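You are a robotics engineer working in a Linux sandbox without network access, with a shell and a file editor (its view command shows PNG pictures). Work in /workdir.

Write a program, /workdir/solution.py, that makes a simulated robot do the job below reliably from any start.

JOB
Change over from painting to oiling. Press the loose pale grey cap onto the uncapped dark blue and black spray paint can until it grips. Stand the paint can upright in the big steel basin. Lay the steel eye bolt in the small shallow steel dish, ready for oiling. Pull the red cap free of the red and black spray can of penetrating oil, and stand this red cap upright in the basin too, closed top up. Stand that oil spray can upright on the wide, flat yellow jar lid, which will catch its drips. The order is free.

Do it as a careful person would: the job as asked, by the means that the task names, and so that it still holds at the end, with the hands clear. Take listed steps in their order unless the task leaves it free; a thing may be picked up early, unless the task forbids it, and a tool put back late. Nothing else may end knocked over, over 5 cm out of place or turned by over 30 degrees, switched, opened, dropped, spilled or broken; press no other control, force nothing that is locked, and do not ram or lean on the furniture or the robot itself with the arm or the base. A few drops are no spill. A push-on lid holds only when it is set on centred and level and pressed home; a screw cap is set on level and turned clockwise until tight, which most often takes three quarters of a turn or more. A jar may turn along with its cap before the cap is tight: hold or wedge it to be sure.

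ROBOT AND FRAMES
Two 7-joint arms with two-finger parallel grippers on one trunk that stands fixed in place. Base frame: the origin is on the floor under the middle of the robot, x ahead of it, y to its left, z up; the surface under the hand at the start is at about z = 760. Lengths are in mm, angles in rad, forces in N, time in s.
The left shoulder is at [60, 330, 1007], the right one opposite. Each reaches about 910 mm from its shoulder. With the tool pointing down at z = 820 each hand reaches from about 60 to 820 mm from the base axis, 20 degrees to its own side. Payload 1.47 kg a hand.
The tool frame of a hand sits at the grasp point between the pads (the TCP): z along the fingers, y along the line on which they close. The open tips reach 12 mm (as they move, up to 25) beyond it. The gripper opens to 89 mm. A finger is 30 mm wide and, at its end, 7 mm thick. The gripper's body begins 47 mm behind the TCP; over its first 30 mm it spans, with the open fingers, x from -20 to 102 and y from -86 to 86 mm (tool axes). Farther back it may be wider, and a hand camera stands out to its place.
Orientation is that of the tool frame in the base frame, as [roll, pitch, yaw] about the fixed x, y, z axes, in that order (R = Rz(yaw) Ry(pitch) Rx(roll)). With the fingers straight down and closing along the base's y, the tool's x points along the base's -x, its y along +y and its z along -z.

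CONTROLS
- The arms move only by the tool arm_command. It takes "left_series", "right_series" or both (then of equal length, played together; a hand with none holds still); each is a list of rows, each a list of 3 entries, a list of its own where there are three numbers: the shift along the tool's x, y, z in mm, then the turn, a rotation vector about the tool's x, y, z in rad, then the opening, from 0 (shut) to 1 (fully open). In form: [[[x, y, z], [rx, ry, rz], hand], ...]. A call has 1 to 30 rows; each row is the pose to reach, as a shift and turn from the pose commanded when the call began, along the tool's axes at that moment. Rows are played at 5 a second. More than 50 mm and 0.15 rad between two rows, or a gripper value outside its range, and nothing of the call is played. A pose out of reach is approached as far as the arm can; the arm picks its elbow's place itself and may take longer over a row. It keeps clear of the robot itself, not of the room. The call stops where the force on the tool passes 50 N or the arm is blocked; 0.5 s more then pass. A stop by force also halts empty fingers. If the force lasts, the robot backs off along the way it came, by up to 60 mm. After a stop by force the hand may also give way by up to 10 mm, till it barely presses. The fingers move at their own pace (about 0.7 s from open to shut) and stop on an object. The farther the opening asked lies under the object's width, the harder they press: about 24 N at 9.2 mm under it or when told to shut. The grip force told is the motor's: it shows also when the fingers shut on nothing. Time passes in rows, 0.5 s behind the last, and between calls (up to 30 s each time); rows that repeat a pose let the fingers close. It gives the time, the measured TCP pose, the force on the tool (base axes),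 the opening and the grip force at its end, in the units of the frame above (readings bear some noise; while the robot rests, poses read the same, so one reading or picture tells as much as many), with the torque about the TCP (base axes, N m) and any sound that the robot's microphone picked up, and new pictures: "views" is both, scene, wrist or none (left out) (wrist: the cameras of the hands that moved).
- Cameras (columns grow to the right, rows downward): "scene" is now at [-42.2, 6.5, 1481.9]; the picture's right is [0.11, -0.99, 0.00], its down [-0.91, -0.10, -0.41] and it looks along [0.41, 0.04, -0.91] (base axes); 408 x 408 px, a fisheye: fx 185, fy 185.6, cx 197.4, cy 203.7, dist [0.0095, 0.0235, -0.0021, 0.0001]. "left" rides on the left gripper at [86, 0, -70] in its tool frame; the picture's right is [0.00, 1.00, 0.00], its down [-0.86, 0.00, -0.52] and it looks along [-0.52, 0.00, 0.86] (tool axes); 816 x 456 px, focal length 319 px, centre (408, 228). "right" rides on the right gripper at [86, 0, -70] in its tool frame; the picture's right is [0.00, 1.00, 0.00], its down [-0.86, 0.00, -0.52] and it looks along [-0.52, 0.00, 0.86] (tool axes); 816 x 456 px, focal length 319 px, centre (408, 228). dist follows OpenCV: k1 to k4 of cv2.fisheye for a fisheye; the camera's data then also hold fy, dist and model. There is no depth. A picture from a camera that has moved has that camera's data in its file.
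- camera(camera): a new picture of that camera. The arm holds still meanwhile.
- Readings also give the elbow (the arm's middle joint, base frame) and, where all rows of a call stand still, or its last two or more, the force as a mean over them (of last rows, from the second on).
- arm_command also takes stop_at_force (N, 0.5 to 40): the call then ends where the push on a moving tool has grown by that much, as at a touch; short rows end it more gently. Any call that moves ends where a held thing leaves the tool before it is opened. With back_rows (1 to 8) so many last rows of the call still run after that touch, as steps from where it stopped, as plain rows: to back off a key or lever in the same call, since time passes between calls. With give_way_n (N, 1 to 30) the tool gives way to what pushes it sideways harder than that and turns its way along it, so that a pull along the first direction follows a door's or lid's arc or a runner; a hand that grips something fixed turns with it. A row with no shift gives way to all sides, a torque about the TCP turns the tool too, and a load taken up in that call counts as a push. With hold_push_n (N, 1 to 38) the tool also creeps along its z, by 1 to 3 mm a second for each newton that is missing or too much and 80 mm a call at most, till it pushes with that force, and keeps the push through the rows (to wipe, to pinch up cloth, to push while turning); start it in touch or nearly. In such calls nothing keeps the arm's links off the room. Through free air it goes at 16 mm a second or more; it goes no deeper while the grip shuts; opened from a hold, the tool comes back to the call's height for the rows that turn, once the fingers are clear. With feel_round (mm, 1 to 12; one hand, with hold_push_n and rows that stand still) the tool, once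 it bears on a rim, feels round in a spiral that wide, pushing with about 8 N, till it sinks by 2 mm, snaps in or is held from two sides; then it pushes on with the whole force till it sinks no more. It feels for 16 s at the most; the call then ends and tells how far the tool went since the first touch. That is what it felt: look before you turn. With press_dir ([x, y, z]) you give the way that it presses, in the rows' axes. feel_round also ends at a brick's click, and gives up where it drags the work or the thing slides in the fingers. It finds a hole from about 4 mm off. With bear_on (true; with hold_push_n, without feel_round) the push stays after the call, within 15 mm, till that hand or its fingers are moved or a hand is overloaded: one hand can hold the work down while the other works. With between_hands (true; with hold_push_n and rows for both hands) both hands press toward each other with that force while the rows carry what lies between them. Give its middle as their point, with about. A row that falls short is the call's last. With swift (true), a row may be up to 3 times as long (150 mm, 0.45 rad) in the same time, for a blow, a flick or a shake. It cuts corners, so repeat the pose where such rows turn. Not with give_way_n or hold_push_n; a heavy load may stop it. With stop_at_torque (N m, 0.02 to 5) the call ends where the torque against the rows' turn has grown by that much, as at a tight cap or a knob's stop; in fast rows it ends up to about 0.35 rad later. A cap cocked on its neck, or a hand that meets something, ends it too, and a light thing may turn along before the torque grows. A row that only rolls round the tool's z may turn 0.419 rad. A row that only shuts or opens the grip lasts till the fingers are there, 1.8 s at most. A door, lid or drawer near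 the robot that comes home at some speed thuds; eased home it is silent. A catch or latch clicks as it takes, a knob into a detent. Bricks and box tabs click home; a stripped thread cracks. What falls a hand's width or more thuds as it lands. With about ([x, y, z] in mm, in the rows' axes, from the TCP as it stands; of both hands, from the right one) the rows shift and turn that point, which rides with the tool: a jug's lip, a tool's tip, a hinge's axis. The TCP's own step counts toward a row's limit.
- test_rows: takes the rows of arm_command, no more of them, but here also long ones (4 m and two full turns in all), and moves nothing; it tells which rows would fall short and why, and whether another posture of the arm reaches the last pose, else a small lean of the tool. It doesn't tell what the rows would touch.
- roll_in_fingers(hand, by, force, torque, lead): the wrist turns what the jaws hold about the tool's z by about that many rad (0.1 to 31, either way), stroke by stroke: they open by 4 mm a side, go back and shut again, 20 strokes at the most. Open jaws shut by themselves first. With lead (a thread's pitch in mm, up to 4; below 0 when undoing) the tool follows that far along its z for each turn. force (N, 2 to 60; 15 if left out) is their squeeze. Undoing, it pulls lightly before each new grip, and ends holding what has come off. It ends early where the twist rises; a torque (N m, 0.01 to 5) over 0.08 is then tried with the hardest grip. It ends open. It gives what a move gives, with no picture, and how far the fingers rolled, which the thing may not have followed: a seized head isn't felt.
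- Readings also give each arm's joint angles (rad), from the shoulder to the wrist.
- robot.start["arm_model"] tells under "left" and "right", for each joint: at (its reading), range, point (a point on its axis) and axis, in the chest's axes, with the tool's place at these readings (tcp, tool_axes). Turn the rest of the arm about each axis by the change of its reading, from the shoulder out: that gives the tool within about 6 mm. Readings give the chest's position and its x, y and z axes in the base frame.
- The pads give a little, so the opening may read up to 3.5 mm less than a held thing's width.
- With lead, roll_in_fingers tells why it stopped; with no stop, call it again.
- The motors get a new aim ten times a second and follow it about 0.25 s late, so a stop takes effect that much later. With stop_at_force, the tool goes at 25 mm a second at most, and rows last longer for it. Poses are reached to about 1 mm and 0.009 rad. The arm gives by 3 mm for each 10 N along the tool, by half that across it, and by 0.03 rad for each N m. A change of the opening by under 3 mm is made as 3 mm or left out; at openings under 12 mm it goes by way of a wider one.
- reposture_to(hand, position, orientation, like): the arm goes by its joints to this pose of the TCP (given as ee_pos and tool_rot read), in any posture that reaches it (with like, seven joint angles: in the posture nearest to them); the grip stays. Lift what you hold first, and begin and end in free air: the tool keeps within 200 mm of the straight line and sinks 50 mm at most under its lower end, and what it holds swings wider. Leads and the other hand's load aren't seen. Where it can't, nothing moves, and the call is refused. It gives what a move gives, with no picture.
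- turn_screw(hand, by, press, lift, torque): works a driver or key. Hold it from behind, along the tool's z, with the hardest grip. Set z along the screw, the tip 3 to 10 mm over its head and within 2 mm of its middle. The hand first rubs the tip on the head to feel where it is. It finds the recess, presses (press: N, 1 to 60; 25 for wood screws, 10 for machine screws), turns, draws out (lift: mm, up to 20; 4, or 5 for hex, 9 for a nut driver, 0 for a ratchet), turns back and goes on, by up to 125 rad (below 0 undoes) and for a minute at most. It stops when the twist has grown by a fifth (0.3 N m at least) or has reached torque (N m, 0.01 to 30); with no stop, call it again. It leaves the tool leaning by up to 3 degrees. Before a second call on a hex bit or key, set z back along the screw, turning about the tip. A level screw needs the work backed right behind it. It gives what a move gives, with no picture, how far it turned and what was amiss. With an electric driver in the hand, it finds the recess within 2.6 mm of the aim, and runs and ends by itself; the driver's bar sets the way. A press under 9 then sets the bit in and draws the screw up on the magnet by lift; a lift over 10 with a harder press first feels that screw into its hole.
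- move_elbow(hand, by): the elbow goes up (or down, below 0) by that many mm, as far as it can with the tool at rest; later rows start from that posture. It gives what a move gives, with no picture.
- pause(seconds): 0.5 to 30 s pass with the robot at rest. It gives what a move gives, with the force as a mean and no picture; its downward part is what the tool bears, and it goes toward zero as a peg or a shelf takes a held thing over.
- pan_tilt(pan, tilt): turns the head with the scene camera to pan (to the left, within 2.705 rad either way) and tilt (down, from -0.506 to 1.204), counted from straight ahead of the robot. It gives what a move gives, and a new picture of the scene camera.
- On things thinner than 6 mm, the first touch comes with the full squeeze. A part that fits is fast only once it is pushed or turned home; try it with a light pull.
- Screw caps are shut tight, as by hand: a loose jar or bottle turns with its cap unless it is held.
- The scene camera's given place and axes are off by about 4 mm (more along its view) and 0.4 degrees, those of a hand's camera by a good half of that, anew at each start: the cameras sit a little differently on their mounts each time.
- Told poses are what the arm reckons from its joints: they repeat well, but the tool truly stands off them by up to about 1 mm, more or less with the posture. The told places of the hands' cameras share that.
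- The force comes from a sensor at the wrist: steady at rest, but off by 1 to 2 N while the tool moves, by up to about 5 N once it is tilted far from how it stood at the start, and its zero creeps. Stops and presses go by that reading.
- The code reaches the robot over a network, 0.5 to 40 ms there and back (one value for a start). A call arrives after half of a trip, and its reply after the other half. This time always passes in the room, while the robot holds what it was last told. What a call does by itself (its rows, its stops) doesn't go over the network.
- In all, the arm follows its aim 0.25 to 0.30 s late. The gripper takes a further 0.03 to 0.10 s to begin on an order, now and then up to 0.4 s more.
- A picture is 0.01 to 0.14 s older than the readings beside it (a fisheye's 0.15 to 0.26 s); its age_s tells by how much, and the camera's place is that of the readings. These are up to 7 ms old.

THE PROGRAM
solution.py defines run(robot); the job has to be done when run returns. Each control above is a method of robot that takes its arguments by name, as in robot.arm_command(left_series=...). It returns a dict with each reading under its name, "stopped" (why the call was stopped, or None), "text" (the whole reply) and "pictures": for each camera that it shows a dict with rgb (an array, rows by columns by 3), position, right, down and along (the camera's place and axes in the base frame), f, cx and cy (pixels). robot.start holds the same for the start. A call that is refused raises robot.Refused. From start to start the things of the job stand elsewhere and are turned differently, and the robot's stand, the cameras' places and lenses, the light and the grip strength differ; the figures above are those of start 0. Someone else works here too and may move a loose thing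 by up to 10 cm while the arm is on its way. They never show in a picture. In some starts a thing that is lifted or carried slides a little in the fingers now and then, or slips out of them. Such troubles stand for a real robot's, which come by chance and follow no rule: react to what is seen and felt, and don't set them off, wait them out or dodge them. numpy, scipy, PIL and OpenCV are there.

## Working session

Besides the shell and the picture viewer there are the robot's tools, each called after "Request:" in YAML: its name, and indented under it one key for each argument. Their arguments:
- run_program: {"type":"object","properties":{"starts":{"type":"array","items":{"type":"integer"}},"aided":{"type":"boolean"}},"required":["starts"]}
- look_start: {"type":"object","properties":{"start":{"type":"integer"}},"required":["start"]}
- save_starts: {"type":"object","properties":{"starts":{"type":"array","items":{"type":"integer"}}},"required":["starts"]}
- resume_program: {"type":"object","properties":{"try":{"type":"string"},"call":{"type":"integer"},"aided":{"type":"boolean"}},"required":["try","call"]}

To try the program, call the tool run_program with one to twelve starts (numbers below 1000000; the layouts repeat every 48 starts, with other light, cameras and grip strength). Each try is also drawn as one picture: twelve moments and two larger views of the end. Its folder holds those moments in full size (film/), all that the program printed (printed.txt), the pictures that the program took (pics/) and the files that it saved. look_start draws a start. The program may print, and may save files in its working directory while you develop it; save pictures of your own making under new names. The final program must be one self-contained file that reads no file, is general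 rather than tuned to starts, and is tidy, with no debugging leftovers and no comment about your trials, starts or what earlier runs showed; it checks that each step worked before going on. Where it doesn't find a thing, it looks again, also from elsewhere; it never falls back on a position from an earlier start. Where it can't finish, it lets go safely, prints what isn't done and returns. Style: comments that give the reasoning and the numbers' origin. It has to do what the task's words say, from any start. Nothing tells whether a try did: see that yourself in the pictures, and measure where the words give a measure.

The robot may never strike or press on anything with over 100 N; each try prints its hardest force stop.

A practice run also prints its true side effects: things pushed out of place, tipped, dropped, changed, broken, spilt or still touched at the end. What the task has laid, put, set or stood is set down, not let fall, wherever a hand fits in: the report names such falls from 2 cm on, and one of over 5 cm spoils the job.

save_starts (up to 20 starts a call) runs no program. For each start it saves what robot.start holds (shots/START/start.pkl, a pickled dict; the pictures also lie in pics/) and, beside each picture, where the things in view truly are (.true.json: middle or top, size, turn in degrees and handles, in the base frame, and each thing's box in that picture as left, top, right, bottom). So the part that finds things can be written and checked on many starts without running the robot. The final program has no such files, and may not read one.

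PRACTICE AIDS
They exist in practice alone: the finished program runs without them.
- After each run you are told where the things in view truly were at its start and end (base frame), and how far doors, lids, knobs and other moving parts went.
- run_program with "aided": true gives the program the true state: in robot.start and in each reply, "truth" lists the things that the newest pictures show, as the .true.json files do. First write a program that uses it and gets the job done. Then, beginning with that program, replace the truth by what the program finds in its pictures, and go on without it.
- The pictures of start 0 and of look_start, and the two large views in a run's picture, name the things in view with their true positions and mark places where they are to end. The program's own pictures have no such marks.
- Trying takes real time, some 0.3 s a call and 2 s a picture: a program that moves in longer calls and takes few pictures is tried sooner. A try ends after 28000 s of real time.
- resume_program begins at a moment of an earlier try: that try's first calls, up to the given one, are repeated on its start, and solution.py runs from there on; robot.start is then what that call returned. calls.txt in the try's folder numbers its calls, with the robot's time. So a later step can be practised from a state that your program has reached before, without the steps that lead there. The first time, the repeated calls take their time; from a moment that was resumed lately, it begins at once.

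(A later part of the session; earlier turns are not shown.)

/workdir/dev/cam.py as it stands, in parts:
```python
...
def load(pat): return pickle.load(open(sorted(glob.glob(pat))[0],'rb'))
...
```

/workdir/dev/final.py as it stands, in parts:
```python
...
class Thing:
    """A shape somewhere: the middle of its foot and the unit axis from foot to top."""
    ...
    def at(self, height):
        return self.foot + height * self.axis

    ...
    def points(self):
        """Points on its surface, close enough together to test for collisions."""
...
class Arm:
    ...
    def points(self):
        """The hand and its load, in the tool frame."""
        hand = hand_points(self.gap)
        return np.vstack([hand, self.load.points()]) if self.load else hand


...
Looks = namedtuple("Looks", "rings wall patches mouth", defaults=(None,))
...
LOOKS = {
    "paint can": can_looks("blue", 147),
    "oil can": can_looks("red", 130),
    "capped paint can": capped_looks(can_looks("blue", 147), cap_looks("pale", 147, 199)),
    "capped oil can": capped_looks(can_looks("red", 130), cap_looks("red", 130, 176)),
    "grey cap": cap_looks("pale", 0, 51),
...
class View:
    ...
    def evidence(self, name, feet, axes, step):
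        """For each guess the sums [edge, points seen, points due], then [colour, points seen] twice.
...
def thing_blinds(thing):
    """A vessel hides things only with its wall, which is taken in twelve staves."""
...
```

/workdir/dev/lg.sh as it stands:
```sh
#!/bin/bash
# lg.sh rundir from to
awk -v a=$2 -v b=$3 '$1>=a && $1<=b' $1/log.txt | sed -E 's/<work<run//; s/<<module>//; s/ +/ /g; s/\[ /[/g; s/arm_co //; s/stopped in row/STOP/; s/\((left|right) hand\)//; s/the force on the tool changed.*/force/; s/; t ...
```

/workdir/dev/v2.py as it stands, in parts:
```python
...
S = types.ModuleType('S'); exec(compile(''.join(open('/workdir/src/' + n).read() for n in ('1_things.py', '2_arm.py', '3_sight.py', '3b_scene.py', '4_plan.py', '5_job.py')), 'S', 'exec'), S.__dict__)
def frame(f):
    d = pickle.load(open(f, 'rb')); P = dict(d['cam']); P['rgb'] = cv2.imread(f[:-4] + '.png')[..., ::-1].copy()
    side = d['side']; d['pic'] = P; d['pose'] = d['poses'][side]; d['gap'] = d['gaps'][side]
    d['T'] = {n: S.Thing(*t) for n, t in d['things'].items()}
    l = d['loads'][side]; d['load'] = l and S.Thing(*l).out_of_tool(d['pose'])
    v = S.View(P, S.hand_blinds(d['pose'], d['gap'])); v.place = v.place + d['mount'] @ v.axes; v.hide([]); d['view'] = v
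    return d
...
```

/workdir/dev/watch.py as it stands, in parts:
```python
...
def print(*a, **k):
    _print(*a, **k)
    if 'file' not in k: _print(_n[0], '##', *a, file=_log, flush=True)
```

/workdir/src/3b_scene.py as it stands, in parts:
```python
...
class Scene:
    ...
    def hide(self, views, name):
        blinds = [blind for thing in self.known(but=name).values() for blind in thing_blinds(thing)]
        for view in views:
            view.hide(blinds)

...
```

View /workdir/dev/m1.png

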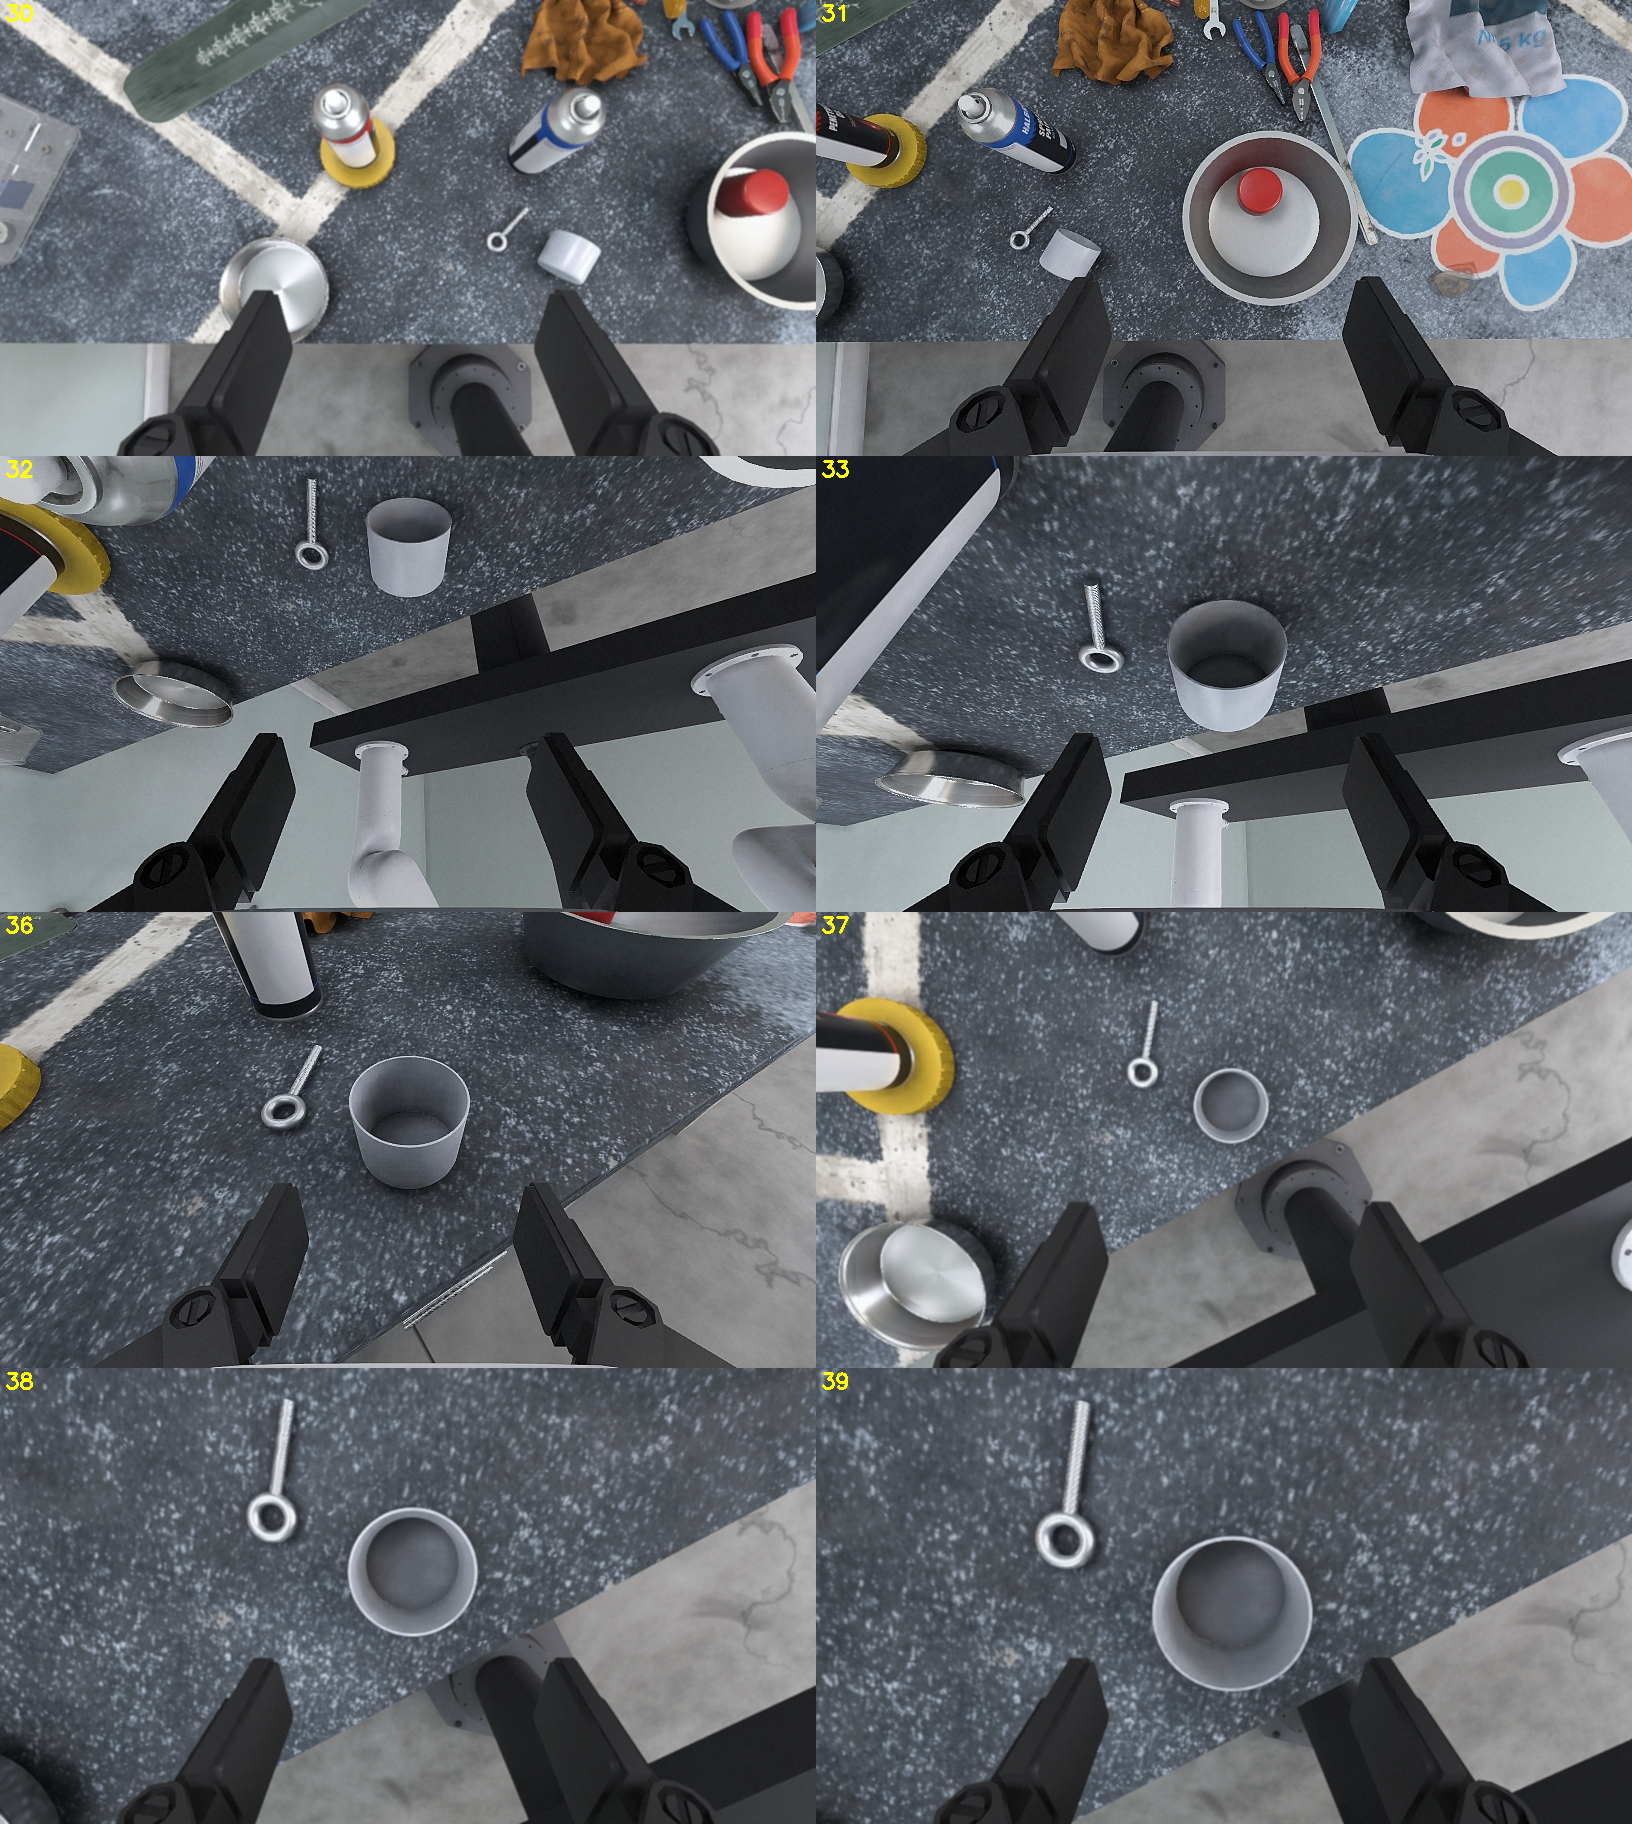

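```bash
cd /workdir; cat > dev/t25.py <<'E'
import sys; sys.path.insert(0,'/workdir/dev')
from v2 import *
import glob
for k,L in (('grey cap',51),('red cap',46)):
    S.LOOKS['in '+k]=S.Looks([(float(sys.argv[1]),float(sys.argv[2]),90)],None,[('pale',[(10,2,90)])],(33,L))
def test(v,cap):
    L=cap.shape.length
    near=cap if (v.place-cap.middle)@cap.axis>0 else S.Thing(cap.kind,cap.at(L),-cap.axis)
    e=v.evidence('in '+cap.kind,near.foot[None],near.axis,float(sys.argv[3]))[0]
    return e[0]/(e[1]+4),e[1],np.linalg.norm(v.place-cap.middle)
out=[]
for k in list(range(31,41))+list(range(44,100)):
    d=frame(f'runs/024_start36/v{k:03d}.pkl')
    if 'grey cap' in d['T']:
        r=test(d['view'],d['T']['grey cap'])
        if r[1]>3: out.append(f'{k}:{r[0]:.2f}/{r[1]:.0f}/{r[2]:.0f}')
print(' '.join(out))
if len(sys.argv)>4:
  res={'grey cap':[], 'red cap':[]}
  for f in sorted(glob.glob('runs/024_start[23][0-57-9]/v*.pkl'))[::2]:
    d=frame(f)
    for n in res:
        if n in d['T']:
            d['view'].hide([b for m,t in d['T'].items() if m!=n for b in S.thing_blinds(t)]+([d['load'].points()] if d['load'] else []))
            r=test(d['view'],d['T'][n])
            if r[1]>8: res[n].append((round(float(r[0]),2),int(r[1]),int(r[2]),f[9:-4]))
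  for n in res: print(n,len(res[n]),sorted(res[n])[-6:])
E
for a in "31 2 1" "31.5 2 1" "31 4 1" "30 2 1" "31 2 2" "31 2 3"; do echo $a; python dev/t25.py $a; done; python dev/t25.py 31 2 2 all | tail -2
```

```text
31 2 1
33:0.41/18/192 34:0.42/22/162 35:0.43/45/115 36:0.31/18/194 37:0.43/50/308 38:0.61/50/186 39:0.44/41/155 40:0.59/27/113 45:0.36/50/188 46:0.37/50/317 47:0.60/50/196 48:0.52/41/165 49:0.31/27/118 54:0.34/50/191 55:0.31/50/318 56:0.31/50/194 57:0.52/43/163 58:0.39/29/117 63:0.29/50/193 64:0.34/50/317 65:0.60/50/194 66:0.39/43/163 67:0.29/27/117 72:0.32/50/190 73:0.38/50/317 74:0.34/50/193 75:0.51/43/162 76:0.28/27/117 81:0.60/50/191 82:0.33/50/318 83:0.34/50/193 84:0.52/45/162 85:0.36/27/117 90:0.31/50/190 91:0.24/23/305 92:0.38/19/202 93:0.26/13/178 98:0.24/19/522 99:0.27/16/499
31.5 2 1
33:0.40/17/192 34:0.38/21/162 35:0.34/44/115 36:0.41/17/194 37:0.46/51/308 38:0.40/51/186 39:0.54/42/155 40:0.55/26/113 45:0.42/51/188 46:0.42/51/317 47:0.38/51/196 48:0.49/40/165 49:0.30/28/118 54:0.42/51/191 55:0.35/51/318 56:0.41/51/194 57:0.53/42/163 58:0.39/28/117 63:0.32/51/193 64:0.37/51/317 65:0.34/51/194 66:0.46/42/163 67:0.27/28/117 72:0.36/51/190 73:0.40/51/317 74:0.42/51/193 75:0.53/42/162 76:0.30/28/117 81:0.42/51/191 82:0.39/51/318 83:0.39/51/193 84:0.54/44/162 85:0.40/28/117 90:0.39/51/190 91:0.30/24/305 92:0.39/18/202 93:0.25/14/178 98:0.18/20/522 99:0.28/15/499
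31 4 1
33:0.30/18/192 34:0.35/22/162 35:0.35/45/115 36:0.42/18/194 37:0.43/50/308 38:0.52/50/186 39:0.53/41/155 40:0.49/27/113 45:0.42/50/188 46:0.35/50/317 47:0.49/50/196 48:0.55/41/165 49:0.26/27/118 54:0.34/50/191 55:0.33/50/318 56:0.31/50/194 57:0.54/43/163 58:0.37/29/117 63:0.30/50/193 64:0.35/50/317 65:0.47/50/194 66:0.43/43/163 67:0.24/29/117 72:0.34/50/190 73:0.36/50/317 74:0.37/50/193 75:0.53/43/162 76:0.22/27/117 81:0.52/50/191 82:0.34/50/318 83:0.35/50/193 84:0.56/45/162 85:0.35/29/117 90:0.35/50/190 91:0.34/23/305 92:0.31/19/202 93:0.07/15/178 98:0.18/19/522 99:0.31/16/499
30 2 1
33:0.31/17/192 34:0.43/21/162 35:0.37/49/115 36:0.16/17/194 37:0.42/49/308 38:0.64/49/186 39:0.36/46/155 40:0.56/26/113 45:0.31/49/188 46:0.32/49/317 47:0.41/49/196 48:0.35/44/165 49:0.30/28/118 54:0.28/49/191 55:0.27/49/318 56:0.29/49/194 57:0.29/49/163 58:0.33/28/117 63:0.29/49/193 64:0.30/49/317 65:0.48/49/194 66:0.31/48/163 67:0.33/28/117 72:0.32/49/190 73:0.34/49/317 74:0.30/49/193 75:0.27/49/162 76:0.30/28/117 81:0.36/49/191 82:0.33/49/318 83:0.29/49/193 84:0.29/49/162 85:0.31/28/117 90:0.26/49/190 91:0.22/24/305 92:0.24/18/202 93:0.33/14/178 98:0.19/20/522 99:0.34/15/499
31 2 2
33:0.60/15/192 34:0.55/20/162 35:0.57/43/115 36:0.53/19/194 37:0.46/49/308 38:0.89/50/186 39:0.70/43/155 40:0.55/25/113 45:0.76/49/188 46:0.41/50/317 47:0.74/50/196 48:0.67/38/165 49:0.47/29/118 54:0.67/50/191 55:0.28/50/318 56:0.69/50/194 57:0.68/43/163 58:0.55/29/117 63:0.68/50/193 64:0.34/50/317 65:0.78/50/194 66:0.62/43/163 67:0.44/29/117 72:0.68/50/190 73:0.40/50/317 74:0.71/50/193 75:0.67/43/162 76:0.43/29/117 81:0.75/50/191 82:0.35/50/318 83:0.71/50/193 84:0.69/43/162 85:0.55/29/117 90:0.67/50/190 91:0.27/25/305 92:0.57/20/202 93:0.49/16/178 98:0.18/20/522 99:0.26/14/499
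31 2 3
33:0.60/15/192 34:0.55/20/162 35:0.87/43/115 36:0.53/19/194 37:0.86/49/308 38:0.89/50/186 39:0.70/43/155 40:0.84/25/113 45:0.76/49/188 46:0.51/50/317 47:0.74/50/196 48:0.67/38/165 49:0.75/29/118 54:0.67/50/191 55:0.42/50/318 56:0.69/50/194 57:0.68/43/163 58:0.83/29/117 63:0.68/50/193 64:0.46/50/317 65:0.78/50/194 66:0.62/43/163 67:0.69/29/117 72:0.68/50/190 73:0.51/50/317 74:0.71/50/193 75:0.67/43/162 76:0.72/29/117 81:0.75/50/191 82:0.48/50/318 83:0.71/50/193 84:0.69/43/162 85:0.80/29/117 90:0.67/50/190 91:0.52/25/305 92:0.57/20/202 93:0.49/16/178 98:0.18/20/522 99:0.26/14/499
grey cap 53 [(0.19, 49, 191, 'start30/v020'), (0.23, 49, 191, 'start29/v031'), (0.24, 49, 197, 'start31/v067'), (0.25, 49, 192, 'start31/v021'), (0.25, 49, 192, 'start37/v030'), (0.27, 49, 188, 'start39/v023')]
red cap 57 [(0.26, 33, 464, 'start29/v055'), (0.27, 49, 251, 'start35/v032'), (0.28, 49, 350, 'start31/v081'), (0.3, 42, 457, 'start35/v038'), (0.34, 49, 189, 'start28/v012'), (0.37, 47, 458, 'start35/v048')]
```

```bash
cd /workdir; grep -E "##" runs/024_start31/log.txt | cut -c1-100 | sed -n 4,9p; dev/lg.sh runs/024_start31 122 165 200 | grep -v camera
```

```text
98 ## Next: stand the paint can in the basin
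113 ##   the capped paint can slipped from the fingers
115 ## Next: press the grey cap home
120 ##   the paint can has moved
120 ## Next: press the grey cap home
128 ##   the fingers met something on their way round the paint can
122 t178.6 l 1 move<approach<press_cap_home<attempt [509.3 20.6 1029.7] [-0. 20. -30.] F [0.2 0.4 -0.1] gap 88.8 0.0 - 
123 V031 cpu0.4 basin=0.75/0.4 dish=0.43/0.7 yello=0.67/0.8 oil c=0.40/0.2 paint=0.31/1.0 eye b=0.60/1.0 | ERR basin:6 dish:0 yellow lid:1 eye bolt:1 paint can:29 
124 t179.8 l 1 move<approach<press_cap_home<attempt [525. 24.7 995.8] [-0. 20. -30.] F [-0.1 0.2 -0.1] gap 88.8 0.0 - 
125 V032 cpu0.2 basin=0.72/0.4 dish=0.31/0.4 yello=0.64/0.7 paint=0.44/1.0 eye b=0.53/1.0 | ERR basin:6 dish:0 yellow lid:1 eye bolt:2 paint can:36 
126 t180.8 l 1 move<approach<press_cap_home<attempt [521.3 16.2 988.3] [-0. 20. -30.] F [0.3 0.1 -0.3] gap 88.8 0.1 - 
127 t183.4 l 11 feel<approach<press_cap_home<attempt [533.8 10.3 951.6] [-0. 20. -30.] F [0. 0.9 0.6] gap 88.8 0.0 - STOP 10 : force
128 t184.5 l 3 move<approach<press_cap_home<attempt [507.7 23.2 1027.8] [-0. 20. -30.] F [-0.2 0.2 -0.5] gap 88.8 0.0 - 
128 ## the fingers met something on their way round the paint can
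128 ## Next: press the grey cap home
129 t185.4 l 1 move<travel<approach<press_cap_home [507.9 22.9 1028.1] [-0. 20. -30.] F [-0.3 0.4 0. ] gap 88.8 0.0 - 
130 t186.1 l 1 move<approach<press_cap_home<attempt [507.9 22.9 1028. ] [-0. 20. -30.] F [-0.3 0.4 -0.2] gap 88.8 0.1 - 
131 V033 cpu0.4 basin=0.79/0.4 dish=0.43/0.7 yello=0.65/0.8 oil c=0.40/0.2 paint=0.30/1.0 eye b=0.57/1.0 | ERR basin:6 dish:1 yellow lid:1 eye bolt:1 paint can:38 
132 t187.4 l 1 move<approach<press_cap_home<attempt [516.3 16.4 995.4] [-0. 20. -30.] F [0.2 0.3 0. ] gap 88.8 0.0 - 
133 V034 cpu0.2 basin=0.75/0.3 dish=0.41/0.3 yello=0.64/0.7 paint=0.44/1.0 eye b=0.54/1.0 | ERR basin:6 yellow lid:1 eye bolt:2 paint can:27 
134 t188.4 l 1 move<approach<press_cap_home<attempt [524.3 24.4 988. ] [-0. 20. -30.] F [-0.3 -0.1 0. ] gap 88.8 0.0 - 
135 t191.1 l 11 feel<approach<press_cap_home<attempt [539.3 15.2 939. ] [-0. 20. -30.] F [-0.3 0.2 -0.1] gap 88.8 0.1 - 
136 V035 cpu0.3 basin=0.67/0.3 paint=0.14/1.0 eye b=0.49/1.0 | ERR eye bolt:0 | LOST paint can
137 t192.6 l 3 move<approach<press_cap_home<attempt [510.8 31.8 1027.9] [-0. 20. -30.] F [0. 0.2 -0.5] gap 88.8 0.1 - 
137 ## the paint can is not where it was
138 t194.6 l 7 move<travel<survey<attempt [499.1 219.9 1138.9] [-0. 35. -0.] F [0.5 0.7 -0.3] gap 88.8 0.0 - 
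139 V036 cpu0.4 basin=0.75/0.7 dish=0.45/0.9 yello=0.69/0.8 oil c=0.56/1.0 paint=0.13/1.0 red c=0.60/0.8 eye b=0.59/1.0 | ERR basin:5 dish:0 yellow lid:1 eye bolt:2 red cap:3 oil can:3 | LOST paint ca
140 t195.7 l 1 move<park<travel<survey [498.6 219.3 1140. ] [-0. 30. -0.] F [0. 0.6 -0.4] gap 88.8 0.1 - 
141 t198.0 l repost 0 reposture<park<travel<survey<attempt [420.5 519.2 1140.7] [0. 30. 0.] F [0. 0.7 -0.2] gap 88.8 0.0 - 
142 t200.2 r 8 move<travel<survey<attempt [499. -219.6 1140.3] [-0. 35. -0.] F [0.1 -0.7 -0.9] gap 88.8 0.0 - 
143 V037 cpu0.4 basin=0.74/0.9 yello=0.69/0.8 oil c=0.47/0.2 paint=0.07/1.0 red c=0.66/1.0 eye b=0.52/1.0 | ERR basin:3 yellow lid:1 eye bolt:2 red cap:2 | LOST paint can
143 FIND paint can 300 2 ('capped paint can', array([565.3, -235.3, 765. ]), array([0., 0., 1.])) 0.24 cpu5.0
143 FIND paint can 750 2 None 0.00 cpu1.7
144 t208.0 r 1 move<park<travel<survey [498.9 -219.6 1140. ] [-0. 30. 0.] F [-0.2 -0.6 -1.1] gap 88.8 0.1 - 
145 t210.3 r repost 0 reposture<park<travel<survey<attempt [419.7 -519.8 1140.5] [-0. 30. 0.] F [-0.2 -0.4 -1.2] gap 88.4 0.1 - 
146 t214.0 l 12 move<travel<survey<attempt [380. 60.4 1090.6] [0. 20. 0.] F [0. 0.3 -0.1] gap 88.8 0.0 - 
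147 V038 cpu0.4 basin=0.72/0.4 dish=0.45/0.7 paint=0.16/0.8 eye b=0.27/0.6 | ERR basin:3 dish:1 eye bolt:2 | LOST paint can
148 t216.2 l 2 move<park<travel<survey [379.8 59.5 1139.4] [-0. 30. 0.] F [0.1 1. 0. ] gap 88.8 0.0 - 
149 t218.8 l repost 0 reposture<park<travel<survey<attempt [420.4 519.5 1140.3] [-0. 30. 0.] F [0.1 0.4 -0.1] gap 88.8 0.1 - 
150 t222.5 r 12 move<travel<survey<attempt [379.7 -60.9 1090.1] [0. 20. -0.] F [-0.2 -0.2 -0.8] gap 88.8 0.0 - 
151 V039 cpu0.3 basin=0.69/0.4 paint=0.16/0.8 eye b=0.49/0.7 | ERR basin:3 eye bolt:2 | LOST paint can
151 FIND paint can 300 4 ('capped paint can', array([550.3, 42.2, 760. ]), array([0., 0., 1.])) 0.19 cpu10.7
151 FIND paint can 750 4 None 0.00 cpu3.5
152 t238.7 r 2 move<park<travel<survey [380.2 -60.5 1140. ] [0. 30. 0.] F [0.1 -0.6 -1.1] gap 88.4 0.1 - 
153 t241.3 r repost 0 reposture<park<travel<survey<attempt [420.3 -519.1 1140.8] [0. 30. -0.] F [0. -0.5 -1. ] gap 88.4 0.1 - 
154 t244.6 l 13 move<travel<survey<attempt [650. 78.2 1090. ] [-0. 30. 0.] F [0. 0.3 -0.1] gap 88.8 0.0 - 
155 V040 cpu0.4 basin=0.62/0.7 dish=0.47/1.0 yello=0.70/0.8 oil c=0.51/1.0 paint=0.27/1.0 red c=0.60/0.9 eye b=0.57/1.0 | ERR basin:1 dish:1 yellow lid:1 eye bolt:2 red cap:1 oil can:3 paint can:1 
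156 t246.7 l 2 move<park<travel<survey [650.4 80.5 1140.5] [-0. 30. 0.] F [0.4 0.6 -0.1] gap 88.8 0.1 - 
157 t249.3 l repost 0 reposture<park<travel<survey<attempt [419.6 519.9 1139.9] [0. 30. -0.] F [0.3 0.3 -0.5] gap 88.8 0.0 - 
158 t253.2 r 13 move<travel<survey<attempt [649.8 -80.6 1090.2] [0. 30. -0.] F [-0.1 -0.4 -1.4] gap 88.4 0.1 - 
159 V041 cpu0.4 basin=0.65/0.8 dish=0.38/0.3 yello=0.65/0.8 oil c=0.53/0.3 paint=0.20/0.6 red c=0.58/1.0 eye b=0.50/1.0 | ERR basin:3 yellow lid:1 eye bolt:2 red cap:2 paint can:2 
159 ## Next: press the grey cap home
160 t255.4 r 2 move<park<travel<approach [650.9 -80.6 1140. ] [0. 30. -0.] F [0.1 -0.6 -0.9] gap 88.4 0.1 - 
161 t257.8 r repost 0 reposture<park<travel<approach<press_cap_home [420. -519.8 1139.8] [-0. 30. 0.] F [0. -0.6 -0.6] gap 88.8 0.0 - 
162 t261.1 l 13 move<travel<approach<press_cap_home [517.9 59. 1028.5] [0. 20. -30.] F [0.4 0.3 -0.3] gap 88.8 0.1 - 
163 t261.8 l 1 move<approach<press_cap_home<attempt [517.9 59.5 1028.5] [0. 20. -30.] F [0.2 0.4 -0.4] gap 88.8 0.0 - 
164 V042 cpu0.4 basin=0.75/0.3 dish=0.38/0.7 yello=0.64/0.8 oil c=0.42/0.3 paint=0.25/1.0 eye b=0.57/1.0 | ERR basin:3 dish:2 yellow lid:1 eye bolt:1 paint can:23 
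164 ## the paint can has moved
164 ## Next: press the grey cap home
165 t263.0 l 1 move<travel<approach<press_cap_home [514. 36.7 1029. ] [0. 20. -30.] F [-0.1 0.2 0.1] gap 88.8 0.0 - 
```

```bash
cd /workdir; dev/lg.sh runs/024_start31 88 121 200 | grep -v camera | grep -v "^[0-9]* V"; python dev/v2.py runs/024_start31 28 29 30 32 36 37
```

```text
89 t137.3 r 4 move<cap_paint_can<attempt<work [538.6 94.7 997.1] [0. 20. 45.] F [-0.7 -0.2 -0.2] gap 65.6 27.5 grey cap 
91 t138.3 r 1 move<lower<cap_paint_can<attempt [538.1 94.8 996.6] [0. 20. 45.] F [-0.8 -0.3 -0.2] gap 65.6 28.0 grey cap 
92 t139.0 r 1 move<lower<cap_paint_can<attempt [538.1 94.8 997.6] [0. 20. 45.] F [-0.9 -0.2 -0.1] gap 65.6 27.8 grey cap 
93 t141.5 r 10 feel<lower<cap_paint_can<attempt [537.1 94.4 948.6] [-0. 20. 45.] F [-0.9 -0.2 0. ] gap 65.6 28.1 grey cap 
94 t143.6 r 11 feel<lower<cap_paint_can<attempt [537.5 94.6 937.8] [0. 20. 45.] F [-0.9 -0.2 0.7] gap 65.6 27.9 grey cap STOP 8 : force
95 t146.4 r 22 feel<cap_paint_can<attempt<work [538. 95.3 936.8] [-0. 20. 45.] F [-1.6 0. 0.5] gap 65.6 27.9 grey cap ['heard: snap'] STOP 11 : force
96 t147.3 r 1 set_opening<release<cap_paint_can<attempt [537.1 94.1 936.2] [-0. 20. 45.] F [-0.9 -0.2 -0.2] gap 88.4 0.1 - 
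97 t148.4 r 3 move<release<cap_paint_can<attempt [514.2 71.7 1024.9] [0. 20. 45.] F [-0.9 -0.3 -0.1] gap 88.4 0.0 - 
98 ## Next: stand the paint can in the basin
99 t151.7 r 1 move<travel<approach<grip [514.5 70.8 1028.2] [0. 20. 45.] F [-1. -0.2 -0.4] gap 88.4 0.1 - 
100 t152.5 r 1 move<approach<grip<take [514.8 70.8 1028.4] [0. 20. 45.] F [-0.8 -0.1 -0.2] gap 88.4 0.0 - 
102 t153.6 r 1 move<approach<grip<take [522.3 79.3 995.2] [0. 19. 45.] F [-0.6 -0.2 -0.1] gap 88.4 0.0 - 
104 t154.5 r 1 move<approach<grip<take [525. 80.9 987.9] [0. 19. 45.] F [-0.8 0. 0.2] gap 88.4 0.0 - 
105 t157.2 r 11 feel<approach<grip<take [537.4 93.2 938.3] [0. 19. 45.] F [-0.9 -0.1 -0.1] gap 88.4 0.0 - 
107 t158.5 r 1 set_opening<grip<take<transfer [537.2 93.1 939.1] [0. 20. 45.] F [-1.6 0.5 0.6] gap 65.6 27.3 - 
108 t159.5 r 2 move<carry<take<transfer [537.5 93. 966.1] [0. 19. 45.] F [-0.9 -0.2 -4.4] gap 65.6 28.1 capped paint can 
109 t160.8 r 3 move<carry<bring<set_down [541.2 65.3 967.2] [0. 19. 42.] F [-0.8 -0.1 -4.1] gap 65.6 28.0 capped paint can 
110 t161.9 r 3 move<carry<bring<set_down [547.1 24.4 970.1] [0. 20. 38.] F [-0.3 1.5 2.2] gap 65.6 27.4 capped paint can ['heard: pop'] 
111 t163.2 r 5 feel<carry<bring<set_down [546.1 24.6 969.7] [-0. 20. 39.] F [-0.4 1. 1. ] gap 65.6 27.6 capped paint can STOP 4 : force
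112 t164.1 r 1 set_opening<release<carry<bring [546.5 22.3 969.4] [-0. 19. 38.] F [-0.7 -0.2 -0.3] gap 88.8 0.0 - 
113 t165.2 r 3 move<release<carry<bring [521.5 2.6 1058.9] [-0. 19. 38.] F [-0.4 -0.1 -0.5] gap 88.4 0.0 - 
113 ## the capped paint can slipped from the fingers
114 t166.0 r 1 set_opening<attempt [521.4 3.6 1058.6] [-0. 19. 38.] F [-0.6 -0.1 -0.2] gap 88.4 0.1 - 
115 t168.5 r pause 0 attempt<_run_code [521.4 3.6 1058.6] [-0. 19. 38.] F [-0.6 -0.2 -0.1] gap 88.4 0.0 - 
115 ## Next: press the grey cap home
116 t169.7 r 3 move<park<travel<approach [522.5 3.4 1139.9] [0. 30. 38.] F [-0.7 -0.2 -0.3] gap 88.4 0.2 - 
117 t171.3 r repost 0 reposture<park<travel<approach<press_cap_home [419.1 -520.3 1139.8] [-0. 30. 0.] F [0.2 -0.6 -1. ] gap 88.4 0.1 - 
118 t175.2 l 13 move<travel<approach<press_cap_home [521.3 41.6 1028.9] [-0. 20. -30.] F [-0.2 0.2 0.1] gap 88.8 0.0 - 
119 t176.7 l 1 move<approach<press_cap_home<attempt [521.1 40.8 1028.7] [-0. 20. -30.] F [0.1 0.1 0.1] gap 88.8 0.0 - 
120 ## the paint can has moved
120 ## Next: press the grey cap home
121 t177.8 l 1 move<travel<approach<press_cap_home [509.3 20.9 1029.6] [-0. 20. -30.] F [0.3 0.6 0. ] gap 88.8 0.0 - 
```

View /workdir/dev/m1.png

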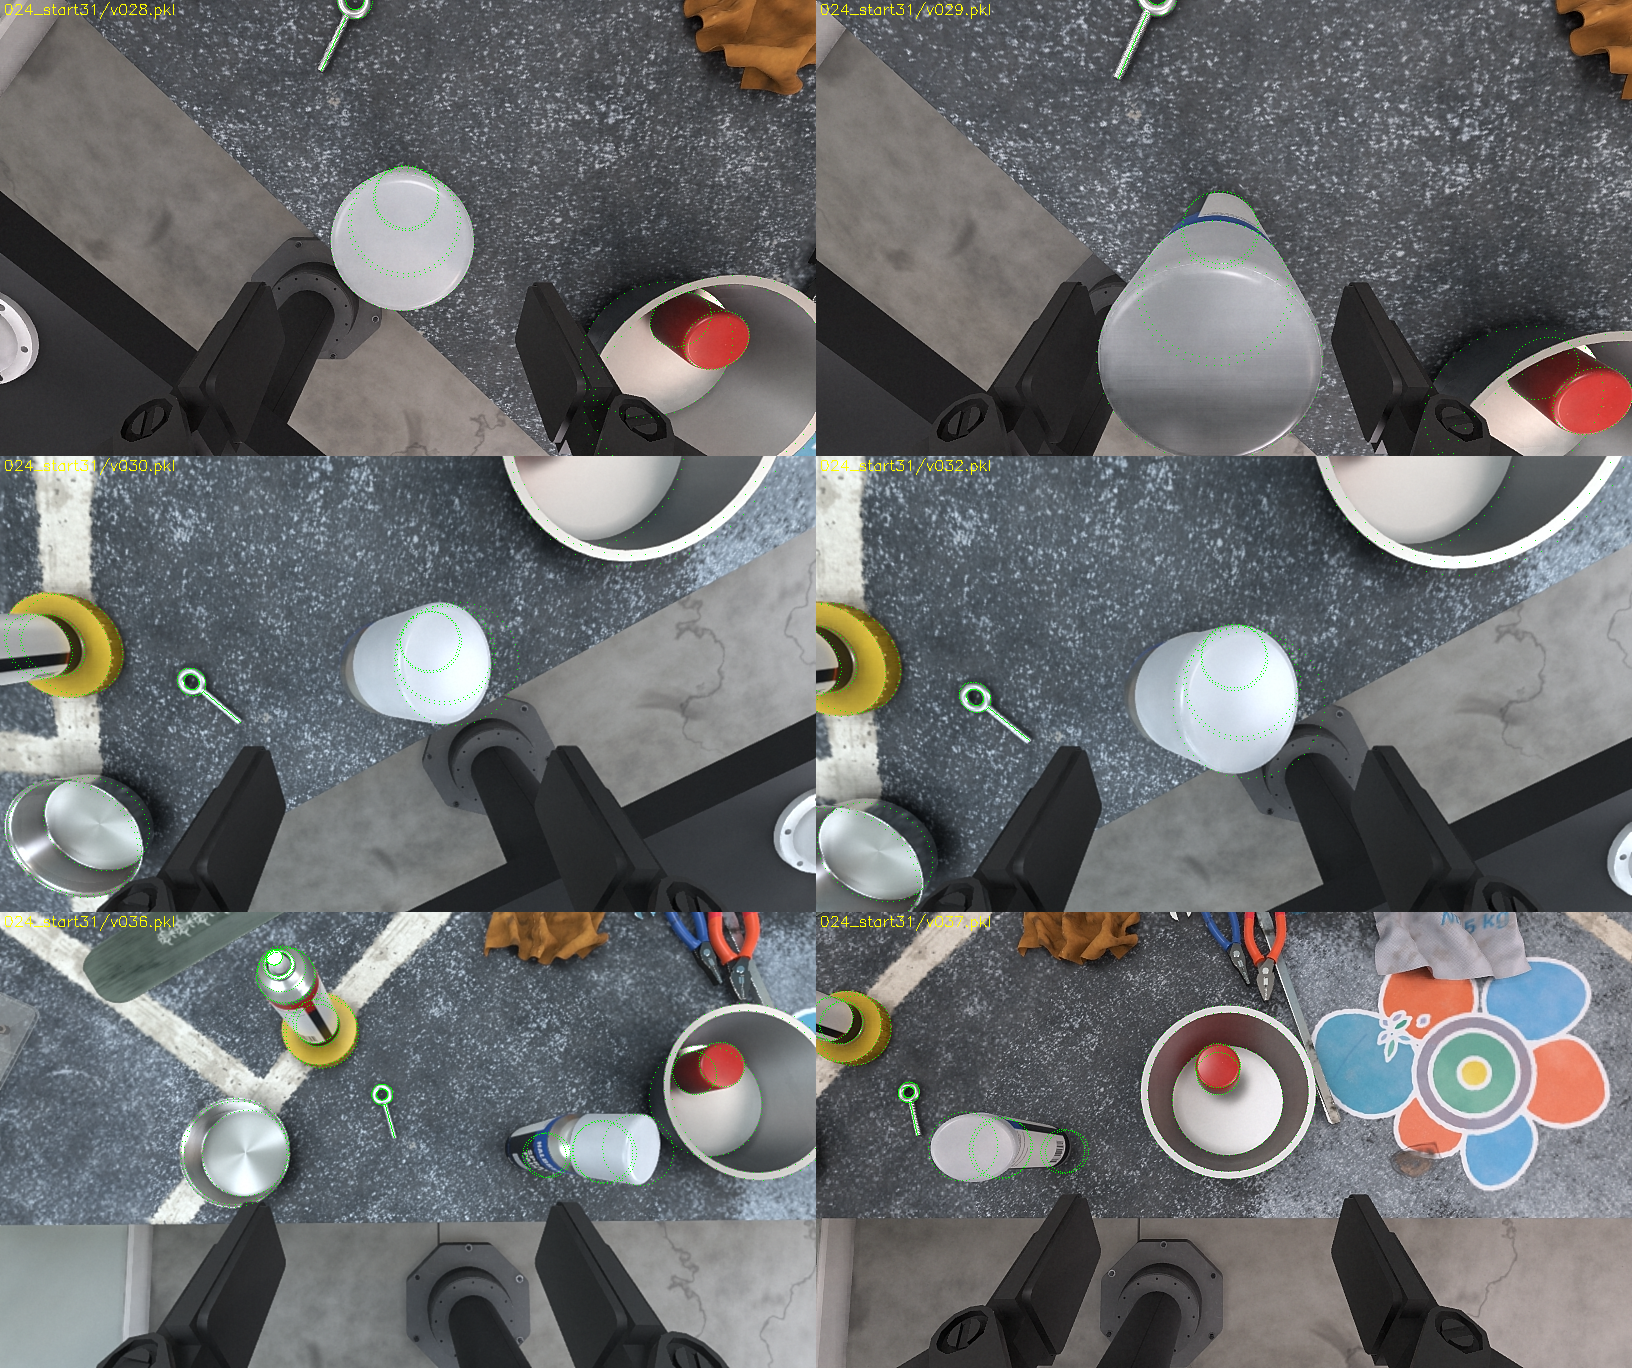

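```bash
cd /workdir; cat > dev/t26.py <<'E'
import sys; sys.path.insert(0,'/workdir/dev')
from v2 import *
import glob, itertools
P=list(itertools.product((31,),(2,),(33,31,29,27),(2,3,4)))
def test(v,cap):
    L=cap.shape.length; out=[]
    near=cap if (v.place-cap.middle)@cap.axis>0 else S.Thing(cap.kind,cap.at(L),-cap.axis)
    for r,h,m,st in P:
        S.LOOKS['in']=S.Looks([(r,h,90)],None,[('pale',[(10,2,90)])],(m,L))
        e=v.evidence('in',near.foot[None],near.axis,st)[0]
        out.append(e[0]/e[1] if e[1]>12 else np.nan)
    return out
def near(d,n): return n in d['T'] and np.linalg.norm(d['view'].place-d['T'][n].middle)<260
pos=[]
for k in list(range(33,41))+list(range(44,100)):
    d=frame(f'runs/024_start36/v{k:03d}.pkl')
    if near(d,'grey cap'): pos.append(test(d['view'],d['T']['grey cap']))
neg=[]
for f in sorted(glob.glob('runs/024_start[23][0-57-9]/v*.pkl')+glob.glob('runs/019*/v*.pkl')):
    q=pickle.load(open(f,'rb'))
    if not any(n in q['things'] and np.linalg.norm(q['cam']['position']-q['things'][n][1])<290 for n in ('grey cap','red cap')): continue
    d=frame(f)
    for n in 'grey cap','red cap':
        if near(d,n):
            d['view'].hide([b for m,t in d['T'].items() if m!=n for b in S.thing_blinds(t)]+([d['load'].points()] if d['load'] else []))
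            neg.append(test(d['view'],d['T'][n]))
pos,neg=np.array(pos),np.array(neg)
for i,p in enumerate(P): print(p,np.isfinite(pos[:,i]).sum(),np.isfinite(neg[:,i]).sum(),np.nanpercentile(pos[:,i],[0,10,50]),np.nanpercentile(neg[:,i],[50,90,98,100]))
E
python dev/t26.py 2>&1 | tail -13; dev/lg.sh runs/022_start16 150 156 200 | grep -v camera
```

```text
(31, 2, 33, 2) 30 121 [0.49 0.6  0.73] [0.13 0.28 0.36 0.43]
(31, 2, 33, 3) 30 121 [0.61 0.67 0.76] [0.14 0.34 0.43 0.47]
(31, 2, 33, 4) 30 121 [0.78 0.89 1.18] [0.26 0.44 0.63 0.72]
(31, 2, 31, 2) 29 119 [0.45 0.57 0.74] [0.07 0.21 0.27 0.31]
(31, 2, 31, 3) 29 119 [0.67 0.71 0.77] [0.07 0.24 0.27 0.31]
(31, 2, 31, 4) 29 119 [0.7  0.86 1.2 ] [0.17 0.35 0.43 0.57]
(31, 2, 29, 2) 29 119 [0.45 0.57 0.74] [0.02 0.08 0.16 0.19]
(31, 2, 29, 3) 29 119 [0.67 0.7  0.8 ] [0.02 0.1  0.21 0.33]
(31, 2, 29, 4) 29 119 [0.7  0.86 1.17] [0.06 0.21 0.3  0.33]
(31, 2, 27, 2) 29 118 [0.41 0.54 0.74] [-0.    0.08  0.18  0.26]
(31, 2, 27, 3) 29 118 [0.64 0.66 0.8 ] [0.   0.08 0.32 0.4 ]
(31, 2, 27, 4) 29 118 [0.64 0.78 1.14] [0.01 0.18 0.32 0.4 ]
150 V039 cpu0.1 paint=0.61/0.9 | ERR paint can:1 
151 t228.8 r 1 set_opening<grip<take<transfer [732.2 -88.8 938.4] [-0. 19. 15.] F [-0.2 -0.6 0.1] gap 65.6 27.8 - 
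152 t229.8 r 2 move<carry<take<transfer [732.5 -87.5 969.4] [-0. 20. 15.] F [-0.5 0.9 0.3] gap 65.6 2.5 capped paint can 
153 t230.8 r 5 feel<carry<take<transfer [732.1 -87.7 969.7] [-0. 20. 15.] F [0. 0.4 -2. ] gap 64.9 28.0 capped paint can STOP 3 : force
154 t231.9 r 1 set_opening<release<carry<take [732.5 -88.6 969.2] [-0. 19. 15.] F [0.2 0. -0.6] gap 88.7 0.1 - 
155 t233.1 r 3 move<release<carry<take [702.3 -96.1 1059.1] [-0. 19. 15.] F [0. -0.1 -0.9] gap 88.7 0.2 - 
155 ## the capped paint can slipped from the fingers
156 t233.9 r 1 set_opening<attempt [702.4 -95.9 1059.3] [-0. 19. 15.] F [0.5 0.4 -0.3] gap 88.7 0.1 - 
```

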